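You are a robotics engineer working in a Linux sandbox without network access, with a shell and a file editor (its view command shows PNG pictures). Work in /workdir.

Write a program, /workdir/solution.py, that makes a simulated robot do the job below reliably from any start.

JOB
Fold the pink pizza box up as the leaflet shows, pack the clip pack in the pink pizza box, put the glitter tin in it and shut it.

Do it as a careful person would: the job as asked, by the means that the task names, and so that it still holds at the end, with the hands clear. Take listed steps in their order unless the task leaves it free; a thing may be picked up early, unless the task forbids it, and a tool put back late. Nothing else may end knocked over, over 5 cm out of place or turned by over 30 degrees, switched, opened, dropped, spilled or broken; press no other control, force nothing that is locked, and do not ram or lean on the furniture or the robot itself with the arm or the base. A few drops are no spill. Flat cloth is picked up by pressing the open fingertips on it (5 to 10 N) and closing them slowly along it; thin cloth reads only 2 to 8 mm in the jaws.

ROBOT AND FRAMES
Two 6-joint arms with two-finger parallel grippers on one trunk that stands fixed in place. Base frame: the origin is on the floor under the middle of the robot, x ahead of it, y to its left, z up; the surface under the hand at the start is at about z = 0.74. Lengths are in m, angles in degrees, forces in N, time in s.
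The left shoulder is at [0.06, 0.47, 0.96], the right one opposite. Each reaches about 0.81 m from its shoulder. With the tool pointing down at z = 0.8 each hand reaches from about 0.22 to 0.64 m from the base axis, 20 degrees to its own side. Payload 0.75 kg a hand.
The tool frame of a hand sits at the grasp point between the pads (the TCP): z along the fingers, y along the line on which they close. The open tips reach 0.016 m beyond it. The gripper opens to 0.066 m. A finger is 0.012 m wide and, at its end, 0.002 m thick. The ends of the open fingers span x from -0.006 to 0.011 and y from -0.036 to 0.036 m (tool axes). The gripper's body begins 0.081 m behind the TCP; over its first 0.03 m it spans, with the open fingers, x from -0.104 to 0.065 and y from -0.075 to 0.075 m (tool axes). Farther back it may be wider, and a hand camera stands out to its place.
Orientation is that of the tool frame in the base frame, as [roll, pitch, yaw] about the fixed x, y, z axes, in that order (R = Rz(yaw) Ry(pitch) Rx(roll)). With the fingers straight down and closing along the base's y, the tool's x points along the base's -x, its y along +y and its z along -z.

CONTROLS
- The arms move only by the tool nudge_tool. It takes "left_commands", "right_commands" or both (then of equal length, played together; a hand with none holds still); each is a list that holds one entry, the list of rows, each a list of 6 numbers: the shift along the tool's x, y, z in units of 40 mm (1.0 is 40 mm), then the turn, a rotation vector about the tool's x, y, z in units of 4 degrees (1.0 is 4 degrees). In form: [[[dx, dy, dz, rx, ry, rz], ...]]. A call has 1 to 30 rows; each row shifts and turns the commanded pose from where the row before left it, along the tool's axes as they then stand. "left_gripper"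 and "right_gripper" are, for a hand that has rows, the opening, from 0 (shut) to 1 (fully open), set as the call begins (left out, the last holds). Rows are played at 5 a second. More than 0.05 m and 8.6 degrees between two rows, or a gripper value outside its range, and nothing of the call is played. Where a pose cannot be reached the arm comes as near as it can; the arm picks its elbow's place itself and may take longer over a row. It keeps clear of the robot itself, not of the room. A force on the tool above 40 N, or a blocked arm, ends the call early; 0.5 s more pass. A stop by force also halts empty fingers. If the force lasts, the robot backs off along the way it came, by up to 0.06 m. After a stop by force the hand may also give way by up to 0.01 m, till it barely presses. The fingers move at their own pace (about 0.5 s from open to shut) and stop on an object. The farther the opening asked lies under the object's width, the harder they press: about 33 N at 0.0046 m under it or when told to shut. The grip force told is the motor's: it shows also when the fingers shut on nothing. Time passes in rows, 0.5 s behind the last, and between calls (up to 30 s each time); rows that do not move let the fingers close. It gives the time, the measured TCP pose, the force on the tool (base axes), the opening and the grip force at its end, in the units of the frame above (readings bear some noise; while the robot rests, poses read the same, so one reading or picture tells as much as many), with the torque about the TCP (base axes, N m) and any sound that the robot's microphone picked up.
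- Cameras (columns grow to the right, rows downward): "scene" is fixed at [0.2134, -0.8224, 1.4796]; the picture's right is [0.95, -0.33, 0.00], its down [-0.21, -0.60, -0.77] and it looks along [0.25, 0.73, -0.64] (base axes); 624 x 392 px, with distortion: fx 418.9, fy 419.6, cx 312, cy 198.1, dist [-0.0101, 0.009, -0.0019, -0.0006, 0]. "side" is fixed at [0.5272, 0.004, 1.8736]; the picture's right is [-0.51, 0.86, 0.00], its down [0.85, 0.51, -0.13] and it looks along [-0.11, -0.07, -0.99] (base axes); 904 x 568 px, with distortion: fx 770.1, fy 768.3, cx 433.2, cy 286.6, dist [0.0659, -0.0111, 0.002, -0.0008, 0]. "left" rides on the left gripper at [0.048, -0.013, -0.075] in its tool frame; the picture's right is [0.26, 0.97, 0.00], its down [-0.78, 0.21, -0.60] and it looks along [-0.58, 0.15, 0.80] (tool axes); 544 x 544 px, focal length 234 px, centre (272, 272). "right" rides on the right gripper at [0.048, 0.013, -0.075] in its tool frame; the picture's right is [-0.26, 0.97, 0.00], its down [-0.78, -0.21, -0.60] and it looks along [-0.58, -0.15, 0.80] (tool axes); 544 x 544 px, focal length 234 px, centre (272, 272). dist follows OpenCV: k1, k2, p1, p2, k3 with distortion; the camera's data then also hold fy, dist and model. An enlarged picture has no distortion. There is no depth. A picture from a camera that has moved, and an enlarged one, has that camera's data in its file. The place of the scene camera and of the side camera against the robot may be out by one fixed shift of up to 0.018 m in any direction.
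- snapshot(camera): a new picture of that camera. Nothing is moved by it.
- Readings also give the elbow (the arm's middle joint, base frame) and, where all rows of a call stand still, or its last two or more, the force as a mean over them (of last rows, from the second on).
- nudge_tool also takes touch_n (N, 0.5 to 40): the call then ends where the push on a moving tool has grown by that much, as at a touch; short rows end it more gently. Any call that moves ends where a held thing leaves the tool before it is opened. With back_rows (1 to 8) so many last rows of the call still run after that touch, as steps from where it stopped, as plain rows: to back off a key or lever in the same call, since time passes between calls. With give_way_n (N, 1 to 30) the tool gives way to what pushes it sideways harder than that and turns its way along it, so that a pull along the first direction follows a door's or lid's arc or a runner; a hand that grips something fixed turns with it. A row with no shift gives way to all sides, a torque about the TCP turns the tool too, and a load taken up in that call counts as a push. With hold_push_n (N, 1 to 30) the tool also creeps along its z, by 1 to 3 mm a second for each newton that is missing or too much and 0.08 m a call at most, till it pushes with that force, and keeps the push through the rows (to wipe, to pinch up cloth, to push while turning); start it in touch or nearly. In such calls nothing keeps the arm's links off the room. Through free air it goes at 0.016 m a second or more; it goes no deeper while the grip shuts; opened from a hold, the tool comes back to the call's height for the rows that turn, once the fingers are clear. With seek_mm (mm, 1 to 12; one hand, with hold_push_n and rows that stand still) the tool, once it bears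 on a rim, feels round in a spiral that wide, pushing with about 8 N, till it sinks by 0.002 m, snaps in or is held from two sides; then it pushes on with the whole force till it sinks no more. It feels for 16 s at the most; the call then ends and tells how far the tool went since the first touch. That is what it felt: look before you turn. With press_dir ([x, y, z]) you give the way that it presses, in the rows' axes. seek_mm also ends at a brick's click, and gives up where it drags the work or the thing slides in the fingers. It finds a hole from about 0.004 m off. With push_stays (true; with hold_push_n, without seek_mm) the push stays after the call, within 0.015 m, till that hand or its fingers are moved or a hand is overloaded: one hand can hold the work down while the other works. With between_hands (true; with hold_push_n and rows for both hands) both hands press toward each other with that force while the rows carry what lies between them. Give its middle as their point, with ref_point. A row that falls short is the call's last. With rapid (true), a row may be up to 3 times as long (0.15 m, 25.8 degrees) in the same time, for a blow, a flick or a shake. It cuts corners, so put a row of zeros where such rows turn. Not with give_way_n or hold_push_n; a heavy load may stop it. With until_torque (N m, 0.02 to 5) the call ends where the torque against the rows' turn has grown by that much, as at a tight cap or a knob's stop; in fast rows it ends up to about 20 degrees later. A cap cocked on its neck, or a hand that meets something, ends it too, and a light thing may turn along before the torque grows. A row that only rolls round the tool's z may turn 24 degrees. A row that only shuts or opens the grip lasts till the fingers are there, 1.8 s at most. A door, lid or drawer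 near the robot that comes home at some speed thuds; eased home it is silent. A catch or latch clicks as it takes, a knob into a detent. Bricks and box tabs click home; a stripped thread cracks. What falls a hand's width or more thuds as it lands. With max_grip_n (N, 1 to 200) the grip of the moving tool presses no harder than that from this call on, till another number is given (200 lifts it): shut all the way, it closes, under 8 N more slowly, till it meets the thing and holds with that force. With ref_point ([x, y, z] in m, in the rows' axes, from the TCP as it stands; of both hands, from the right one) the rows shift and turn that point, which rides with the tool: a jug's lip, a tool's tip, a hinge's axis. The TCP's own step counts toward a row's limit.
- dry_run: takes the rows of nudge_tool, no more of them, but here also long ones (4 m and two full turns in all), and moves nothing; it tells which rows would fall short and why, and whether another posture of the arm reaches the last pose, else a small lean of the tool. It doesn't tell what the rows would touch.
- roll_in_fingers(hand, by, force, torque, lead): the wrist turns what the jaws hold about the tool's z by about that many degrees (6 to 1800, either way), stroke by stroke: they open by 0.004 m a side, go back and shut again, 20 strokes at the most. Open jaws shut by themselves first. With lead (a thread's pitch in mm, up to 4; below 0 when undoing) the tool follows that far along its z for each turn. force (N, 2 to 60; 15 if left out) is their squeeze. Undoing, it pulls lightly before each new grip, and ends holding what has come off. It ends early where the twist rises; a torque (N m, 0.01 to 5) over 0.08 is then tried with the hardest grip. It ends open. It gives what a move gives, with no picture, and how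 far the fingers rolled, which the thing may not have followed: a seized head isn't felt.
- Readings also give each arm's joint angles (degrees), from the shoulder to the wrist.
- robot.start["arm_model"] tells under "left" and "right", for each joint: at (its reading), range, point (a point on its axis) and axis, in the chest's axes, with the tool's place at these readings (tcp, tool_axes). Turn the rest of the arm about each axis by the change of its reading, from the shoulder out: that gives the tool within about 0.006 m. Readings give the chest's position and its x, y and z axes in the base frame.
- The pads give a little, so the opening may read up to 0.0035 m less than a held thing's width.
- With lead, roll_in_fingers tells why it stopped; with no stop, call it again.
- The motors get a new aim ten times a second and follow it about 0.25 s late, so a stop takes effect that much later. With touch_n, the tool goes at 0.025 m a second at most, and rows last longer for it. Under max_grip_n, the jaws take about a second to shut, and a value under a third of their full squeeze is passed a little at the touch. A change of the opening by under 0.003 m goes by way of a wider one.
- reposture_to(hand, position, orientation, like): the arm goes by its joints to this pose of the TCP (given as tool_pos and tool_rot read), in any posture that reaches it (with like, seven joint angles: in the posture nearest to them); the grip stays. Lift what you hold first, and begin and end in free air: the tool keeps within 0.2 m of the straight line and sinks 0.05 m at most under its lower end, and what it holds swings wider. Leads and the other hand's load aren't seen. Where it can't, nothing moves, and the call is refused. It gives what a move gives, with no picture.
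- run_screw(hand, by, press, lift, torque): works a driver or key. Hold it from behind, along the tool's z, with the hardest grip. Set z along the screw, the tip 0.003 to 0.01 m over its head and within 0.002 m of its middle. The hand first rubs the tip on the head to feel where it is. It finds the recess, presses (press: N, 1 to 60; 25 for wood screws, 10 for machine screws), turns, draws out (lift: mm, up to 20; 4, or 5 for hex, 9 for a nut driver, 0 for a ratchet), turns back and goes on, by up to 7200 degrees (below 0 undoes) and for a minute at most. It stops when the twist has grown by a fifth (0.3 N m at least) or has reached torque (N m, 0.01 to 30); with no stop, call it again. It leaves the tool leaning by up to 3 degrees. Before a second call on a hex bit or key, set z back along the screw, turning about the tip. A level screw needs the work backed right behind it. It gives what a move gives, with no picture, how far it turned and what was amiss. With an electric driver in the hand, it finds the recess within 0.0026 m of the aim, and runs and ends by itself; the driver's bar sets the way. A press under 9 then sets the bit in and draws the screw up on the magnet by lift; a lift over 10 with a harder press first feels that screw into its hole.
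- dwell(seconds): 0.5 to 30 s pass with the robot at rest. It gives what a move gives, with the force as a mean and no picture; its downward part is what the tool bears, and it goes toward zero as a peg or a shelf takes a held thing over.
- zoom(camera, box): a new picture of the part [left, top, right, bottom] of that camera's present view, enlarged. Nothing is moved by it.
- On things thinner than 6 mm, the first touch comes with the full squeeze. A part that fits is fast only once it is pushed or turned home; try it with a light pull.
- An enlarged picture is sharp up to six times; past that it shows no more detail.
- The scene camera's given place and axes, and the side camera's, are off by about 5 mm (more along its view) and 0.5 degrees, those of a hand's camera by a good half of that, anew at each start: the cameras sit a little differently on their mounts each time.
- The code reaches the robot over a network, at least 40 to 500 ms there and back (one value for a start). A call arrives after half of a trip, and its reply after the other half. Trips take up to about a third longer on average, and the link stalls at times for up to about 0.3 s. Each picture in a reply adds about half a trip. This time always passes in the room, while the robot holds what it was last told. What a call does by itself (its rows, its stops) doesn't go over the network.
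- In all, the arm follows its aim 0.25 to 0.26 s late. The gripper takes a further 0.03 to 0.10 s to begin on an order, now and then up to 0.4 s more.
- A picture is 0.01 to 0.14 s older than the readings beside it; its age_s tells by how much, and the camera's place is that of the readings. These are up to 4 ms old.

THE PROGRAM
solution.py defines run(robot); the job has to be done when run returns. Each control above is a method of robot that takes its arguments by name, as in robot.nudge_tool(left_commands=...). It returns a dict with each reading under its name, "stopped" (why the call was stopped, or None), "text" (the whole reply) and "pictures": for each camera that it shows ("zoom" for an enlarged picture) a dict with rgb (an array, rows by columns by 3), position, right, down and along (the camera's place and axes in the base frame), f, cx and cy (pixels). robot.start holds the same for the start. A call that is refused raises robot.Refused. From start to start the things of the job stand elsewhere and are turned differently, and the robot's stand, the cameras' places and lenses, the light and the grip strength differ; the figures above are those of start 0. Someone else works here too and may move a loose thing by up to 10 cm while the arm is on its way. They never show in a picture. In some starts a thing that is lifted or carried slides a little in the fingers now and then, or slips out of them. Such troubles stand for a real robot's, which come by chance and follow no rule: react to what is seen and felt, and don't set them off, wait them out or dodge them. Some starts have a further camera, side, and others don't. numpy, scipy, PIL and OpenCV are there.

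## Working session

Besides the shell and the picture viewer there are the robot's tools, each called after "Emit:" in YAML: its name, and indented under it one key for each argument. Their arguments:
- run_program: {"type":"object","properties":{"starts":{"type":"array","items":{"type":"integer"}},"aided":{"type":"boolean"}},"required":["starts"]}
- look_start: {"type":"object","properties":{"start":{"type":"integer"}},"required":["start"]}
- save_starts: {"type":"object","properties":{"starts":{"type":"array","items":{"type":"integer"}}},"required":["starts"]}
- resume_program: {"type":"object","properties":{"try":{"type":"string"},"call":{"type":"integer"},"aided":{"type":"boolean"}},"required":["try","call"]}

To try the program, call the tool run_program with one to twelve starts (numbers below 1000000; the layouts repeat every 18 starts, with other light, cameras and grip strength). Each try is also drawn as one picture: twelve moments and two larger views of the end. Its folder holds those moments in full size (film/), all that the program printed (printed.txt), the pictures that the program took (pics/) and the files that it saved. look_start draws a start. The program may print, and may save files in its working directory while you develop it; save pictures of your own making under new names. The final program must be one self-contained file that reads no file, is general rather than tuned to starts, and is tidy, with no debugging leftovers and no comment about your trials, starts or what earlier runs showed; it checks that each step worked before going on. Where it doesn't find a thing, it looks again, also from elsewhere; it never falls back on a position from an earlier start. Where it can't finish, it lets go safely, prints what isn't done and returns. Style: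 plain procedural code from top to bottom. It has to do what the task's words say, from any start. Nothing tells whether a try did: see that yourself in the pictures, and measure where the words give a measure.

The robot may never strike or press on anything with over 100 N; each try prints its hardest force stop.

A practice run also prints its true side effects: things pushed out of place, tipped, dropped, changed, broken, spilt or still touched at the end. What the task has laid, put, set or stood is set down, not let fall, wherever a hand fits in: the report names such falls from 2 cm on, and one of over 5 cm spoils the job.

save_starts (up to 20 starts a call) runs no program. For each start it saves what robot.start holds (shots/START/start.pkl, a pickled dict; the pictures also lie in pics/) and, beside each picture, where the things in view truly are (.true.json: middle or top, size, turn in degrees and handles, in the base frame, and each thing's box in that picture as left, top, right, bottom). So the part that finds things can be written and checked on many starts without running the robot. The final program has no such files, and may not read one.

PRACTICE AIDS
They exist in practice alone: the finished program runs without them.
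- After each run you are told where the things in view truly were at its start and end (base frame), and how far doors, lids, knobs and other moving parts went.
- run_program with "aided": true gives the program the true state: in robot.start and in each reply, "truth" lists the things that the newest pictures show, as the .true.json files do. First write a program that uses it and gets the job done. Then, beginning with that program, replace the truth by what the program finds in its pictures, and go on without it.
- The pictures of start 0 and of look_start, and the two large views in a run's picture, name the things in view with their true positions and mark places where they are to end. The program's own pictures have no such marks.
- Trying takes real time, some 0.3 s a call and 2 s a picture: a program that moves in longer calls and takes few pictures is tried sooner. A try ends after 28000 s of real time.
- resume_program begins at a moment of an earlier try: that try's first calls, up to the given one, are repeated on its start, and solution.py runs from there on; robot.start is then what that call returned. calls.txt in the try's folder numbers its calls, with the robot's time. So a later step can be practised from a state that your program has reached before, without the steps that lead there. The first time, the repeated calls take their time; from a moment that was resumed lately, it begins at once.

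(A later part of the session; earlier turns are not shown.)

View /workdir/runs/046_start313/film.png

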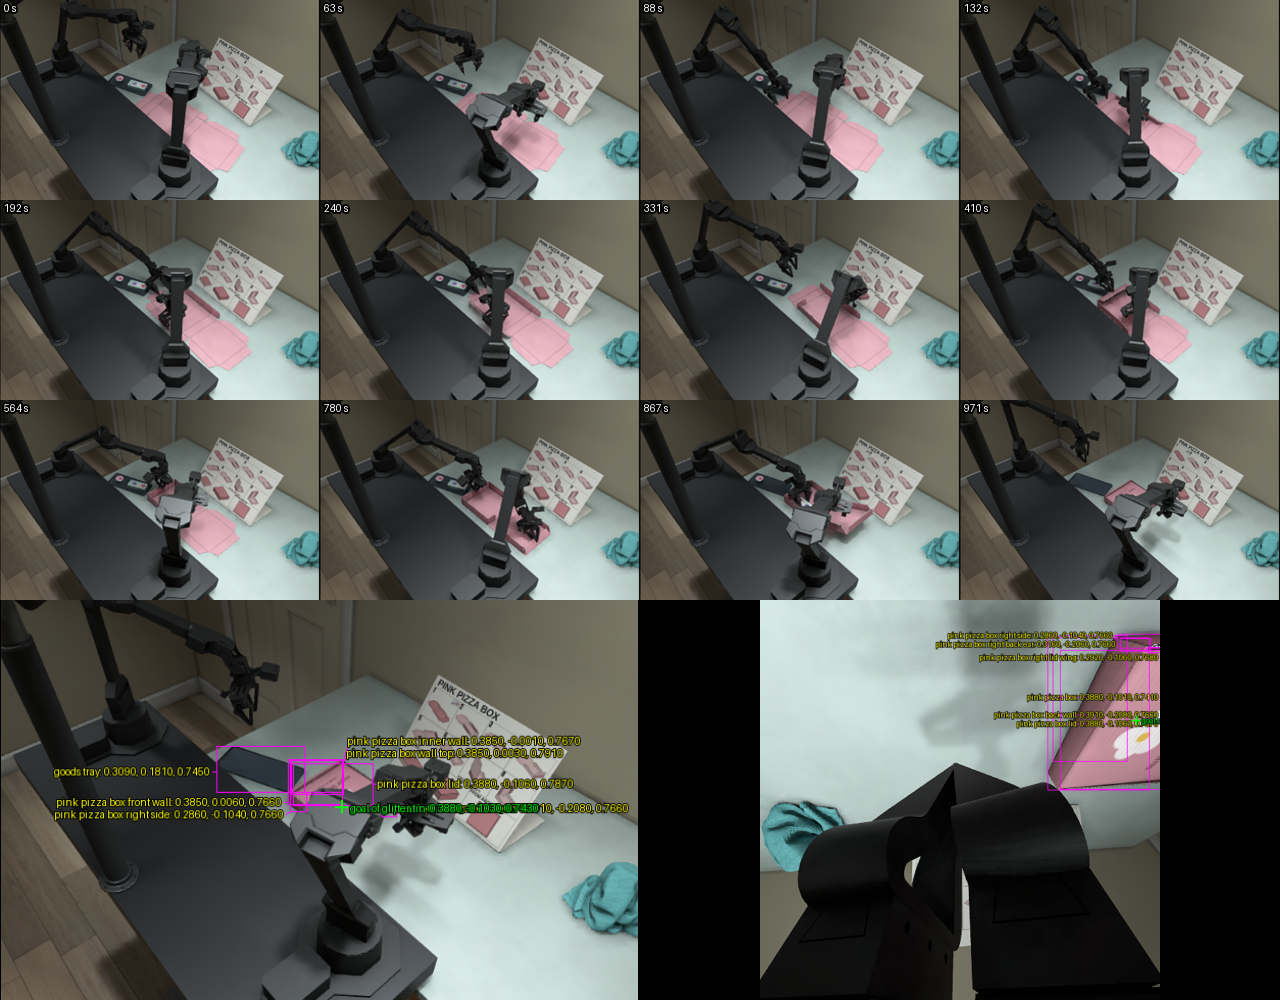

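View /workdir/runs/046_start321/film.png

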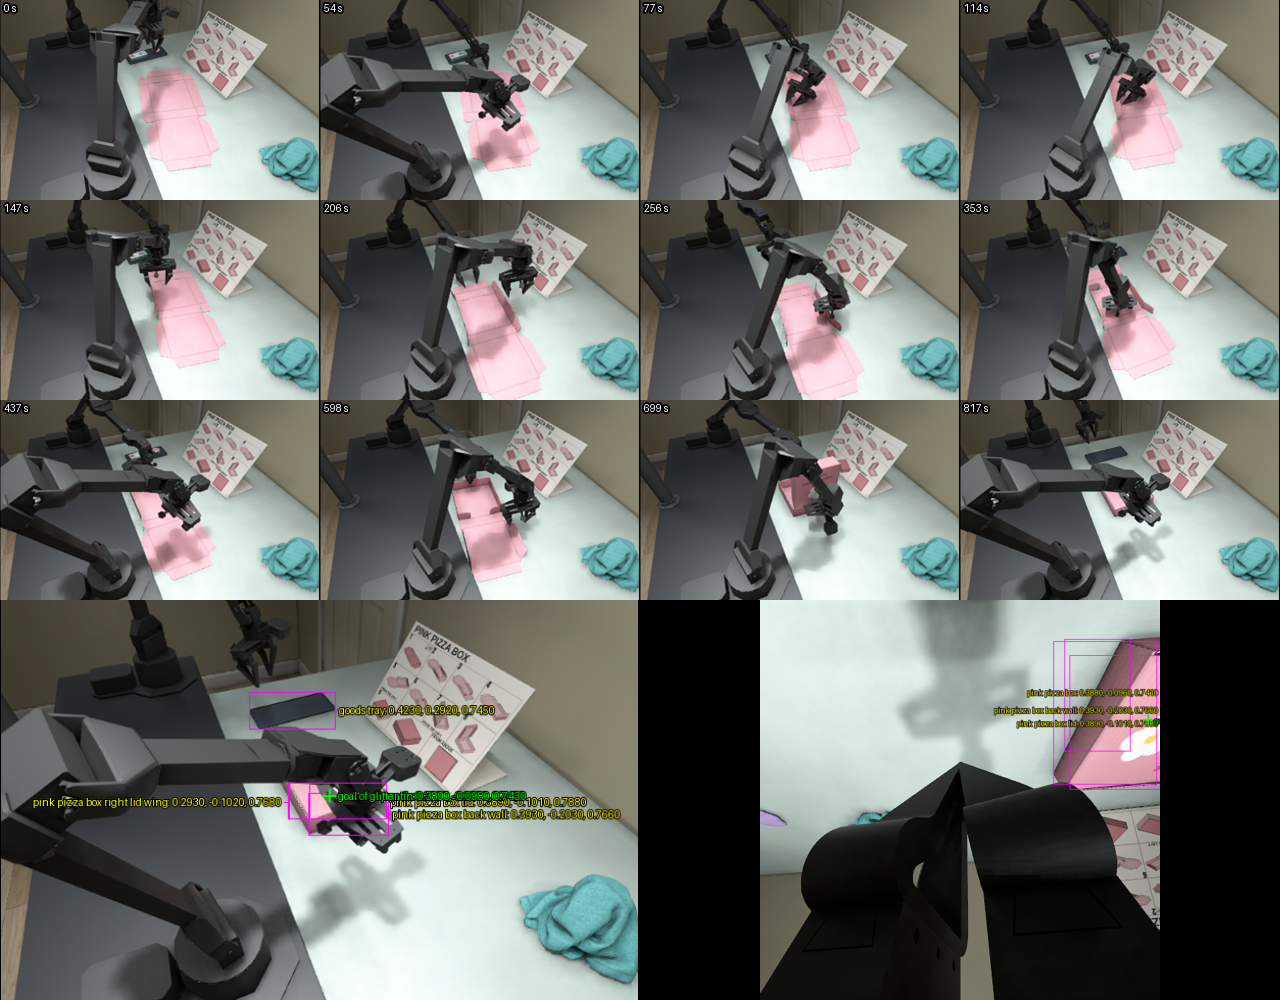

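```bash
cd /workdir && for d in runs/046_*; do echo "== $d"; cmp $d/solution.py solution.py; cat $d/printed.txt | tail -5; done; sed -n 1455,1503p solution.py
```

```text
== runs/046_start312
The box is folded, packed and shut.
== runs/046_start313
Setback at the inner wall and its tabs: the left hand has no hold on the front.
The box is folded, packed and shut.
== runs/046_start314
The box is folded, packed and shut.
== runs/046_start315
The box is folded, packed and shut.
== runs/046_start316
The box is folded, packed and shut.
== runs/046_start317
The box is folded, packed and shut.
== runs/046_start318
The box is folded, packed and shut.
== runs/046_start319
The box is folded, packed and shut.
== runs/046_start320
The box is folded, packed and shut.
== runs/046_start321
Setback at the inner wall and its tabs: the inner wall does not go down.
The box is folded, packed and shut.
== runs/046_start322
The box is folded, packed and shut.
== runs/046_start323
The box is folded, packed and shut.
def glitter_tin(attempt):
    look('left', 0, 60)
    stow('left', 'glitter tin', lambda _: range(-135, 91, 45), [(-42 * np.sign(WORLD['pack'][0]), 35, -60)])


def lid(attempt):
    look('left', 0, 30, *([LID_GUESSES] if attempt else []))
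    if BOX['angles']['back'] + BOX['angles']['lid'] < 110 and astray(PACKING_PLACE, 0.025):
        hold_wall('left', 'front', 0, PACKING_PLACE)
        release('left')
        look('left', 0, 30)
    backstop('left')
    shut_lid('right')
    release('left')
    park('right')
    look('left', 0, 0, LID_GUESSES)
    require(BOX['angles']['back'] + BOX['angles']['lid'] > 175, 'the lid does not stay shut')


STEPS = [(find_blank, 'finding the blank'), (side_walls, 'the side walls'), (front_ears, 'the front ears'),
         (front_wall, 'the front wall'), (inner_wall, 'the inner wall and its tabs'), (back_ears, 'the back ears'),
         (wings_and_flap, "the lid's wings and flap"), (back_wall, 'the back wall'), (clip_pack, 'packing the clip pack'),
         (glitter_tin, 'putting in the glitter tin'), (lid, 'shutting the lid')]


def clear_hands():
    for hand in HANDS:
        try:
            release(hand)
            park(hand)
        except Setback as trouble:
            print('Could not clear the %s hand: %s.' % (hand, trouble))


def run(robot):
    set_up(robot)
    for number, (step, what) in enumerate(STEPS):
        for attempt in range(4):
            try:
                step(attempt)
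                break
            except Setback as trouble:
                print('Setback at %s: %s.' % (what, trouble))
                clear_hands()
        else:
            print('Not done: %s.' % '; '.join(left for _, left in STEPS[number:]))
            return
    clear_hands()
    print('The box is folded, packed and shut.')
```

```bash
cd /workdir && ls; ls src keep; ls -la --time-style=full-iso runs/044_start300 runs/044_start311 runs/046_start312 runs/046_start323; find . -iname "*leaf*" | head; cat NOTES* notes* 2>/dev/null | head -100
```

```text
__pycache__
b.sh
dev
e.sh
keep
lg.sh
mk.sh
pics
runs
s.sh
shots
solution.py
src
start0
tools
view
keep:
043
final1
final2

src:
arm.py
box.py
dbg.py
job.py
moves.py
see.py
runs/044_start300:
total 1568
drwxr-xr-x   2 agent agent    4096 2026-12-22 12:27:09.776204914 +0000 .
drwxr-xr-x 181 agent agent    4096 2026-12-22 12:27:13.884205065 +0000 ..
-rw-r--r--   1 agent agent   11874 1970-01-01 00:00:00.000000000 +0000 calls.txt
-rw-r--r--   1 agent agent 1503525 1970-01-01 00:00:00.000000000 +0000 film.png
-rw-r--r--   1 agent agent      36 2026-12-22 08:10:25.173835635 +0000 printed.txt
-rw-r--r--   1 agent agent   72636 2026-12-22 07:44:44.646934622 +0000 solution.py

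runs/044_start311:
total 1308
drwxr-xr-x   2 agent agent    4096 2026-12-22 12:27:09.752204914 +0000 .
drwxr-xr-x 181 agent agent    4096 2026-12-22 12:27:13.884205065 +0000 ..
-rw-r--r--   1 agent agent   11385 1970-01-01 00:00:00.000000000 +0000 calls.txt
-rw-r--r--   1 agent agent 1238035 1970-01-01 00:00:00.000000000 +0000 film.png
-rw-r--r--   1 agent agent      36 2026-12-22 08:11:40.565838233 +0000 printed.txt
-rw-r--r--   1 agent agent   72636 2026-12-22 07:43:31.193556302 +0000 solution.py

runs/046_start312:
total 1304
drwxr-xr-x   2 agent agent    4096 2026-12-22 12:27:13.892205065 +0000 .
drwxr-xr-x 181 agent agent    4096 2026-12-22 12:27:13.884205065 +0000 ..
-rw-r--r--   1 agent agent   11669 1970-01-01 00:00:00.000000000 +0000 calls.txt
-rw-r--r--   1 agent agent 1233388 1970-01-01 00:00:00.000000000 +0000 film.png
-rw-r--r--   1 agent agent      36 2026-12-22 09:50:48.358043220 +0000 printed.txt
-rw-r--r--   1 agent agent   73460 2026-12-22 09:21:17.130116557 +0000 solution.py

runs/046_start323:
total 1368
drwxr-xr-x   2 agent agent    4096 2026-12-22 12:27:13.908205066 +0000 .
drwxr-xr-x 181 agent agent    4096 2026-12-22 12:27:13.884205065 +0000 ..
-rw-r--r--   1 agent agent   11752 1970-01-01 00:00:00.000000000 +0000 calls.txt
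-rw-r--r--   1 agent agent 1300422 1970-01-01 00:00:00.000000000 +0000 film.png
-rw-r--r--   1 agent agent      36 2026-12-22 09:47:15.506035884 +0000 printed.txt
-rw-r--r--   1 agent agent   73460 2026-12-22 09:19:52.141508495 +0000 solution.py
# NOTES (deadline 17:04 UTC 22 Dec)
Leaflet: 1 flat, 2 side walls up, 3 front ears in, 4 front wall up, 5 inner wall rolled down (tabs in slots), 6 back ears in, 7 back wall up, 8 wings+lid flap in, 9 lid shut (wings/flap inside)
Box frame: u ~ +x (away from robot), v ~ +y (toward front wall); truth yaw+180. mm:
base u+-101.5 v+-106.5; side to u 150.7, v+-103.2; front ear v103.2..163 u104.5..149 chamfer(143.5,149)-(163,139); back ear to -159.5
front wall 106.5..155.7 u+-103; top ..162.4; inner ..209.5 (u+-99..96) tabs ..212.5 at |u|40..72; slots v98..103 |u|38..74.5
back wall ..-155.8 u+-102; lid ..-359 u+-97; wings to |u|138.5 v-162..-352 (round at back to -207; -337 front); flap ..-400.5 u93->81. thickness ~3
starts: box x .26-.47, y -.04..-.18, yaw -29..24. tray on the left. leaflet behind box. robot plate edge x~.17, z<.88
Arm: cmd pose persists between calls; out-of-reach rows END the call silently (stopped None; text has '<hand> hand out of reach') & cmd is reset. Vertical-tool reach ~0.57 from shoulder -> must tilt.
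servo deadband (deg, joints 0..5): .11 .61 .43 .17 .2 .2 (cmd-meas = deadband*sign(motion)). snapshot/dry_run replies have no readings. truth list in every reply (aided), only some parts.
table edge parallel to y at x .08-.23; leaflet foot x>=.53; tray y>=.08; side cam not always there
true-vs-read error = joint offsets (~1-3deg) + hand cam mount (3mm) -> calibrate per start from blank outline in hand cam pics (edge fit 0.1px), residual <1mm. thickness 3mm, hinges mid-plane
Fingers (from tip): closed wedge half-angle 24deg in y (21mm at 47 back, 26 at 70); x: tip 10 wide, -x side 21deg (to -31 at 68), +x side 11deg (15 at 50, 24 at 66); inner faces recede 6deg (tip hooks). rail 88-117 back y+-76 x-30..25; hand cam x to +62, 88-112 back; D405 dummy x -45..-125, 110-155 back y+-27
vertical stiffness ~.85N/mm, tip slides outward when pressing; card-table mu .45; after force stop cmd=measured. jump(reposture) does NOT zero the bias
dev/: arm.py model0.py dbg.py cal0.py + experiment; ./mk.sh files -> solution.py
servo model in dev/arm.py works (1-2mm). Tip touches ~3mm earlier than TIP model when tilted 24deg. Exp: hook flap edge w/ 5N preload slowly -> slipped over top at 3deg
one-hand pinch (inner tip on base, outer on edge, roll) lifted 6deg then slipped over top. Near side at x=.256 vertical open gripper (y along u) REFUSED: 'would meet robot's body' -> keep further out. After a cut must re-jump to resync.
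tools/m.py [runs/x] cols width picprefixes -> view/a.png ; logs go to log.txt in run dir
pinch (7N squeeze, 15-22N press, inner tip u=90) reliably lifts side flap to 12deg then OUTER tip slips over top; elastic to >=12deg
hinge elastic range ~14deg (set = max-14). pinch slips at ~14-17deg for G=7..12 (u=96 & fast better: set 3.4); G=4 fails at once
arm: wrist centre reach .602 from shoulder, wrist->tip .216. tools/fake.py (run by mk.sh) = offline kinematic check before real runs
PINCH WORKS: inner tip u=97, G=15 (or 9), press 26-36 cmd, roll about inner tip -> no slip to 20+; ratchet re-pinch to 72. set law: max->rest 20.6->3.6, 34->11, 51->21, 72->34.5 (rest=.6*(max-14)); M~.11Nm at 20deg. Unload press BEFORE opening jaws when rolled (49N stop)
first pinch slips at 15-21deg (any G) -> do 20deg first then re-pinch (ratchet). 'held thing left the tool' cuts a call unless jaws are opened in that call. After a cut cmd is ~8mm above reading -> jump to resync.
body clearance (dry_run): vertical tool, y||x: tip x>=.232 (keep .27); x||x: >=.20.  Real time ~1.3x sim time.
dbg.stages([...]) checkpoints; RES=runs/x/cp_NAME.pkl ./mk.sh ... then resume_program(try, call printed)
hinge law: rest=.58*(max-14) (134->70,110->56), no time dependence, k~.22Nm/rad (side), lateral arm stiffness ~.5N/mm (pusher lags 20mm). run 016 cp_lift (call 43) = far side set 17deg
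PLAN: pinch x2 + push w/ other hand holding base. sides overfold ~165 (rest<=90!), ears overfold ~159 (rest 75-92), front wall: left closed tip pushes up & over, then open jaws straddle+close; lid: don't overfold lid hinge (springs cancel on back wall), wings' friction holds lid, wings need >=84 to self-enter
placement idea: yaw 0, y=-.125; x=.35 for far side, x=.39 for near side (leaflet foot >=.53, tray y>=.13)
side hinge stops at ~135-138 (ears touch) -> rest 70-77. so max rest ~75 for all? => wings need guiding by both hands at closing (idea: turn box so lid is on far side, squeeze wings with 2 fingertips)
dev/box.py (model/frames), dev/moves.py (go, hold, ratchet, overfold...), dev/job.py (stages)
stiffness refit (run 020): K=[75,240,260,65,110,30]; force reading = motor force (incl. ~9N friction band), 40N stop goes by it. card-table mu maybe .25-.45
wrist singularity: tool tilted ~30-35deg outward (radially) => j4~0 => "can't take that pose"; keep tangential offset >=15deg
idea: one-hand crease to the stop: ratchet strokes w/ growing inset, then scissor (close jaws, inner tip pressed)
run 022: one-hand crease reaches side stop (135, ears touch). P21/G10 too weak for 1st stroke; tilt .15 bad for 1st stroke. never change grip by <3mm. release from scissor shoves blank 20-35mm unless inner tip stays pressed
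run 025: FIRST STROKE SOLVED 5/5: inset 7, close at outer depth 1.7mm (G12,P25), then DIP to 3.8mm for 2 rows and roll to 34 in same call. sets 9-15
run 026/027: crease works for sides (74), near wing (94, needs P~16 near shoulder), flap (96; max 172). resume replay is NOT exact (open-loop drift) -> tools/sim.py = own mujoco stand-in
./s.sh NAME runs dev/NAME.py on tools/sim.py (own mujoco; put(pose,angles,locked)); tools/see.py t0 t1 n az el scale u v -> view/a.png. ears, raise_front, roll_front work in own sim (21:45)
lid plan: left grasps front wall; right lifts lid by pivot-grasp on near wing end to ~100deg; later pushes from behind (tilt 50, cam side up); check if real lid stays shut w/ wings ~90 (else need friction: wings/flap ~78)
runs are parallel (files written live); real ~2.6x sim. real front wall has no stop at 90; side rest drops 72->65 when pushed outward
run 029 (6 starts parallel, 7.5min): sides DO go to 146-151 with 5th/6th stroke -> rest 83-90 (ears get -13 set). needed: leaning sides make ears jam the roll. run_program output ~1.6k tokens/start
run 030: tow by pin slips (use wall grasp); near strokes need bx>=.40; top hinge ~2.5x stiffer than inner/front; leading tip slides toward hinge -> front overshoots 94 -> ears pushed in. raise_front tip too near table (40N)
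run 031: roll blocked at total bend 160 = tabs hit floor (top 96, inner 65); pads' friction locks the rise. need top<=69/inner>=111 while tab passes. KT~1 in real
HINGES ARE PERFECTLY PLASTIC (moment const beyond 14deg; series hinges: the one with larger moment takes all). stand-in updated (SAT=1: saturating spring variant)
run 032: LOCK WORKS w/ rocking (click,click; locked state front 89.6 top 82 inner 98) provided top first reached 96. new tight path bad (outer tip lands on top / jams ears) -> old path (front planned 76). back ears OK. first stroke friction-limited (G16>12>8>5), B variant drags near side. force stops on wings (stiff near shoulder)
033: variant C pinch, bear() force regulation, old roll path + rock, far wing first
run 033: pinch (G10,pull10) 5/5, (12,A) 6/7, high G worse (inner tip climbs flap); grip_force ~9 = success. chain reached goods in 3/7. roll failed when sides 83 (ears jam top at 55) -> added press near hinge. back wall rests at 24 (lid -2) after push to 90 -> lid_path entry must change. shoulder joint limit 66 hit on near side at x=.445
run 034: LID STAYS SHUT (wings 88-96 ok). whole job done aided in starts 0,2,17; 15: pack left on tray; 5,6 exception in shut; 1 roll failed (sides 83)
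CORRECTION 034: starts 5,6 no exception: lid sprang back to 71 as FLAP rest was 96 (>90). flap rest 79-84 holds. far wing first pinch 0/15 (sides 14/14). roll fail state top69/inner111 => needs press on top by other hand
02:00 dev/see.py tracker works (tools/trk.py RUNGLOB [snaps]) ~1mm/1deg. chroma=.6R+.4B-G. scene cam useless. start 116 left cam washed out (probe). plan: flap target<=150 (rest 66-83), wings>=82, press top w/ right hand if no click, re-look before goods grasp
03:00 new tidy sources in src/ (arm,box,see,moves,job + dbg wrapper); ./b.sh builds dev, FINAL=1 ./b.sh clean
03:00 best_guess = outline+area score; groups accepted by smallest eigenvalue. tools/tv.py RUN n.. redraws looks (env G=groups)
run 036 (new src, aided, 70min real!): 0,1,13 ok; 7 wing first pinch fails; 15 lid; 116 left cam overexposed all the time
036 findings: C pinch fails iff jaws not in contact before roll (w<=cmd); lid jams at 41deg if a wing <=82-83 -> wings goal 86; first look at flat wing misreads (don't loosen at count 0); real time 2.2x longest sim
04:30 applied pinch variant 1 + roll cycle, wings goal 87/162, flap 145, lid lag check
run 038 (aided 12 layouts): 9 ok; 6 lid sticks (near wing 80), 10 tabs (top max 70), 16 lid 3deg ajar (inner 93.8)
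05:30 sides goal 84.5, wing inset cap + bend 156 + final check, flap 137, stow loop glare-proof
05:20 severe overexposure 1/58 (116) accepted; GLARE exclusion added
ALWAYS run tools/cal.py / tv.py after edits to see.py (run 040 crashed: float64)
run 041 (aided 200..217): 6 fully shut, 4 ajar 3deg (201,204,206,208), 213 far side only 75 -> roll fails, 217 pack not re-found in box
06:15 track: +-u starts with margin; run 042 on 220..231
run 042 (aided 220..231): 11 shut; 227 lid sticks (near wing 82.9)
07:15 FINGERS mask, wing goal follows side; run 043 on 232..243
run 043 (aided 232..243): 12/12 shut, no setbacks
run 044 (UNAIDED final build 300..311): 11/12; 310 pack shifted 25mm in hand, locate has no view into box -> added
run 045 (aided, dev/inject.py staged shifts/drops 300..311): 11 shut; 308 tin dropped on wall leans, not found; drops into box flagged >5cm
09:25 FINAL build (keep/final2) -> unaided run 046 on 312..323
```

```bash
cd /workdir && sed -n 1290,1455p solution.py
```

```text
    centre, heading = found if found and np.linalg.norm((found[0] - put[0])[:2]) < 0.015 else locate(hand, name, packed=True)
    corners = np.array([(a, b, 0) for a in (1, -1) for b in (1, -1)]) * np.r_[GOODS[name][0], 0] @ about(EZ, heading).T
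    corners = (corners + 1000 * (centre - at(0, 0, 0))) @ turn([0, 0, BOX['pose'][2]])
    if np.abs(corners[:, :2]).max() > 90:
        raise Setback('the %s does not lie well inside the box' % name)
    return corners[:, :2].mean(0)


# The steps of the job. Each one looks first, leaves out what is done, and checks its work, so it can be run again.

# Place of the fingertips (x, y of the left hand, y of the right one, height), tilt and roll, for the views of the flat blank.
FLAT_VIEWS = [(0.36, 0.115, -0.205, 0.14, 25, 140), (0.41, 0.115, -0.205, 0.17, 15, 70), (0.42, 0.1, -0.22, 0.2, -8, 20),
              (0.36, 0.1, -0.28, 0.2, 0, 0), (0.34, 0.06, -0.34, 0.14, 20, -60), (0.34, 0.02, -0.36, 0.18, 0, -130)]
# Poses of the box at which the arms have room for each part of the work.
SIDE_PLACES = {'near': (0.405, -0.19, -0.07), 'far': (0.36, -0.19, 0)}
FRONT_EAR_PLACES = {'near': (0.405, -0.19, -0.07), 'far': (0.335, -0.2, 0)}
ROLL_PLACE = (0.34, -0.105, 0)
LID_PLACES = {'near': (0.41, -0.1, -0.03), 'far': (0.365, -0.1, 0)}
PACKING_PLACE = (0.39, -0.095, 0)


def require(condition, trouble):
    if not condition:
        raise Setback(trouble)


def astray(place, distance):
    return np.abs((BOX['pose'] - place) * [1, 1, 0.2]).max() > distance


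def find_blank(attempt):
    for hand in HANDS:
        point = np.array([0.33, SIDE[hand] * 0.2, TABLE + 0.24])
        fly(hand, (point, leaning(hand, point, 0)))
    shots = []
    for x, left, right, height, tilt, roll in FLAT_VIEWS:
        for hand, y in (('right', right), ('left', left)):
            point = np.array([x - 0.015 * attempt, y - 0.02 * attempt, TABLE + height])
            fly(hand, (point, leaning(hand, point, tilt, roll)))
        shots += [take_picture(hand) for hand in HANDS]
    BOX['pose'] = np.array([0.38, -0.1, 0])
    BOX['pose'] = search(shots)
    calibrate(shots)
    require(calibrate(shots) >= 3, 'the flat blank is not seen clearly')


def side_walls(attempt):
    def tow(wall, goal):
        release('left')
        hold_wall('right', wall, 0, goal)
        release('right')

    if attempt:
        look('right', 0, -30, swing('near', 0, 96), swing('far', 0, 96))
    park('right')
    for side in ('near', 'far') if BOX['pose'][0] > 0.42 else ('far', 'near'):
        standing = max(SIGNS, key=BOX['angles'].get)
        if BOX['angles'][side] > 84.5:
            continue
        if BOX['angles'][standing] > 60:
            tow(standing, SIDE_PLACES[side])
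        pin('left', 185, 35)
        if not crease('right', side, -60, 84.5, 173):
            tow(side, SIDE_PLACES[side])
            pin('left', 185, 35)
            require(crease('right', side, -60, 84.5, 173), 'the %s wall is out of reach' % side)
    release('left')
    look('right', 0, -30, swing('near', 54, 96), swing('far', 54, 96))
    require(min(BOX['angles'][side] for side in SIGNS) > 82, 'a side wall leans outward')


def front_ears(attempt):
    for side in ('near', 'far'):
        ear = side + ' front ear'
        look('left', 0, 110, swing(ear, -60, 108))
        if BOX['angles'][ear] < 72:
            if side == 'near' and BOX['pose'][0] < 0.385:
                hold_wall('right', 'far', 0, FRONT_EAR_PLACES[side])
                release('right')
                look('left', 0, 110)
            hold_wall('right', side, 12, FRONT_EAR_PLACES[side])
            look('left', 0, 110, swing(ear, -60, 108))
            fold_ear('left', side, 'front', 162 + 4 * attempt)
            look('left', 0, 110, swing(ear, -60, 108))
            require(BOX['angles'][ear] > 72, 'the %s does not stay in' % ear)


def front_wall(attempt):
    look('left', 0, 110, FRONT_GUESSES)
    if BOX['angles']['front'] < 22:
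        hold_wall('right', 'far', 12, FRONT_EAR_PLACES['far'])
        look('left', 0, 110)
        raise_front('left')
        look('left', 0, 110, FRONT_GUESSES)
        require(BOX['angles']['front'] > 22, 'the front wall does not stay up')


def inner_wall(attempt):
    if attempt:
        look('left', 0, 80, FRONT_GUESSES)
    if BOX['angles']['front'] > 80 and BOX['angles']['top'] + BOX['angles']['inner'] > 160:
        hold_wall('left', 'front', 8, ROLL_PLACE)
    else:
        WORLD['clicked'] = False
        if astray(ROLL_PLACE, 0.015):
            hold_wall('right', 'far', 12, ROLL_PLACE)
        release('right')
        pin('right', -45, 45)
        look('left', 0, 110, FRONT_GUESSES)
        roll_front('left')
    if not WORLD['clicked']:
        press_tabs('right')
    release('left')
    park('right')
    look('left', 0, 60, FRONT_GUESSES)
    require(BOX['angles']['front'] > 80 and WORLD['clicked'], 'the tabs have not clicked home')


def back_ears(attempt):
    if attempt:
        look('left', 0, 60)
    for side in ('far', 'near'):
        ear = side + ' back ear'
        hold_wall('left', 'front', 8, LID_PLACES[side], *LID_PLACES.values())
        look('right', 0, -150, swing(ear, -60, 108))
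        if BOX['angles'][ear] < 76:
            fold_ear('right', side, 'back', 165 + 3 * attempt)
            look('right', 0, -150, swing(ear, -60, 108))
            require(BOX['angles'][ear] > 76, 'the %s does not stay in' % ear)


def wings_and_flap(attempt):
    if attempt:
        look('left', 0, 60)
    # A wing only passes inside its side wall if it leans in about as far as that wall does.
    goals = {side: np.clip(BOX['angles'][side] - 0.5, 88, 91) for side in SIGNS}
    for name, side, spot, goal, bend in (('near wing', 'near', -230, goals['near'], 156),
                                         ('far wing', 'far', -230, goals['far'], 156), ('flap', 'far', 0, 63, 122)):
        if BOX['angles'][name] < goal:
            hold_wall('left', 'front', 8, LID_PLACES[side], *LID_PLACES.values())
            require(crease('right', name, spot - 20 * attempt, goal, bend), 'the %s is out of reach' % name)
    for side, sign in SIGNS.items():
        look('right', 60 * sign, -230, swing(side + ' wing', 60, 108))
        require(BOX['angles'][side + ' wing'] > goals[side] - 3, 'the %s wing has been pushed back' % side)


def back_wall(attempt):
    if attempt:
        look('right', 0, -200, OPEN_LID_GUESSES)
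        look('left', 0, 60)
    if BOX['angles']['back'] < 12:
        hold_wall('left', 'front', 8, PACKING_PLACE)
        look('right', 0, -200)
        raise_back('right')
        look('right', 0, -200, OPEN_LID_GUESSES)
        require(BOX['angles']['back'] > 12, 'the back wall has not taken its crease')
    hold_wall('left', 'front', 0, PACKING_PLACE)
    release('left')


def clip_pack(attempt):
    look('left', 0, 60)
    WORLD['pack'] = stow('left', 'clip pack', lambda heading: (heading, heading + 180), [(42, 5, -90), (-42, 5, -90)])


def glitter_tin(attempt):
```

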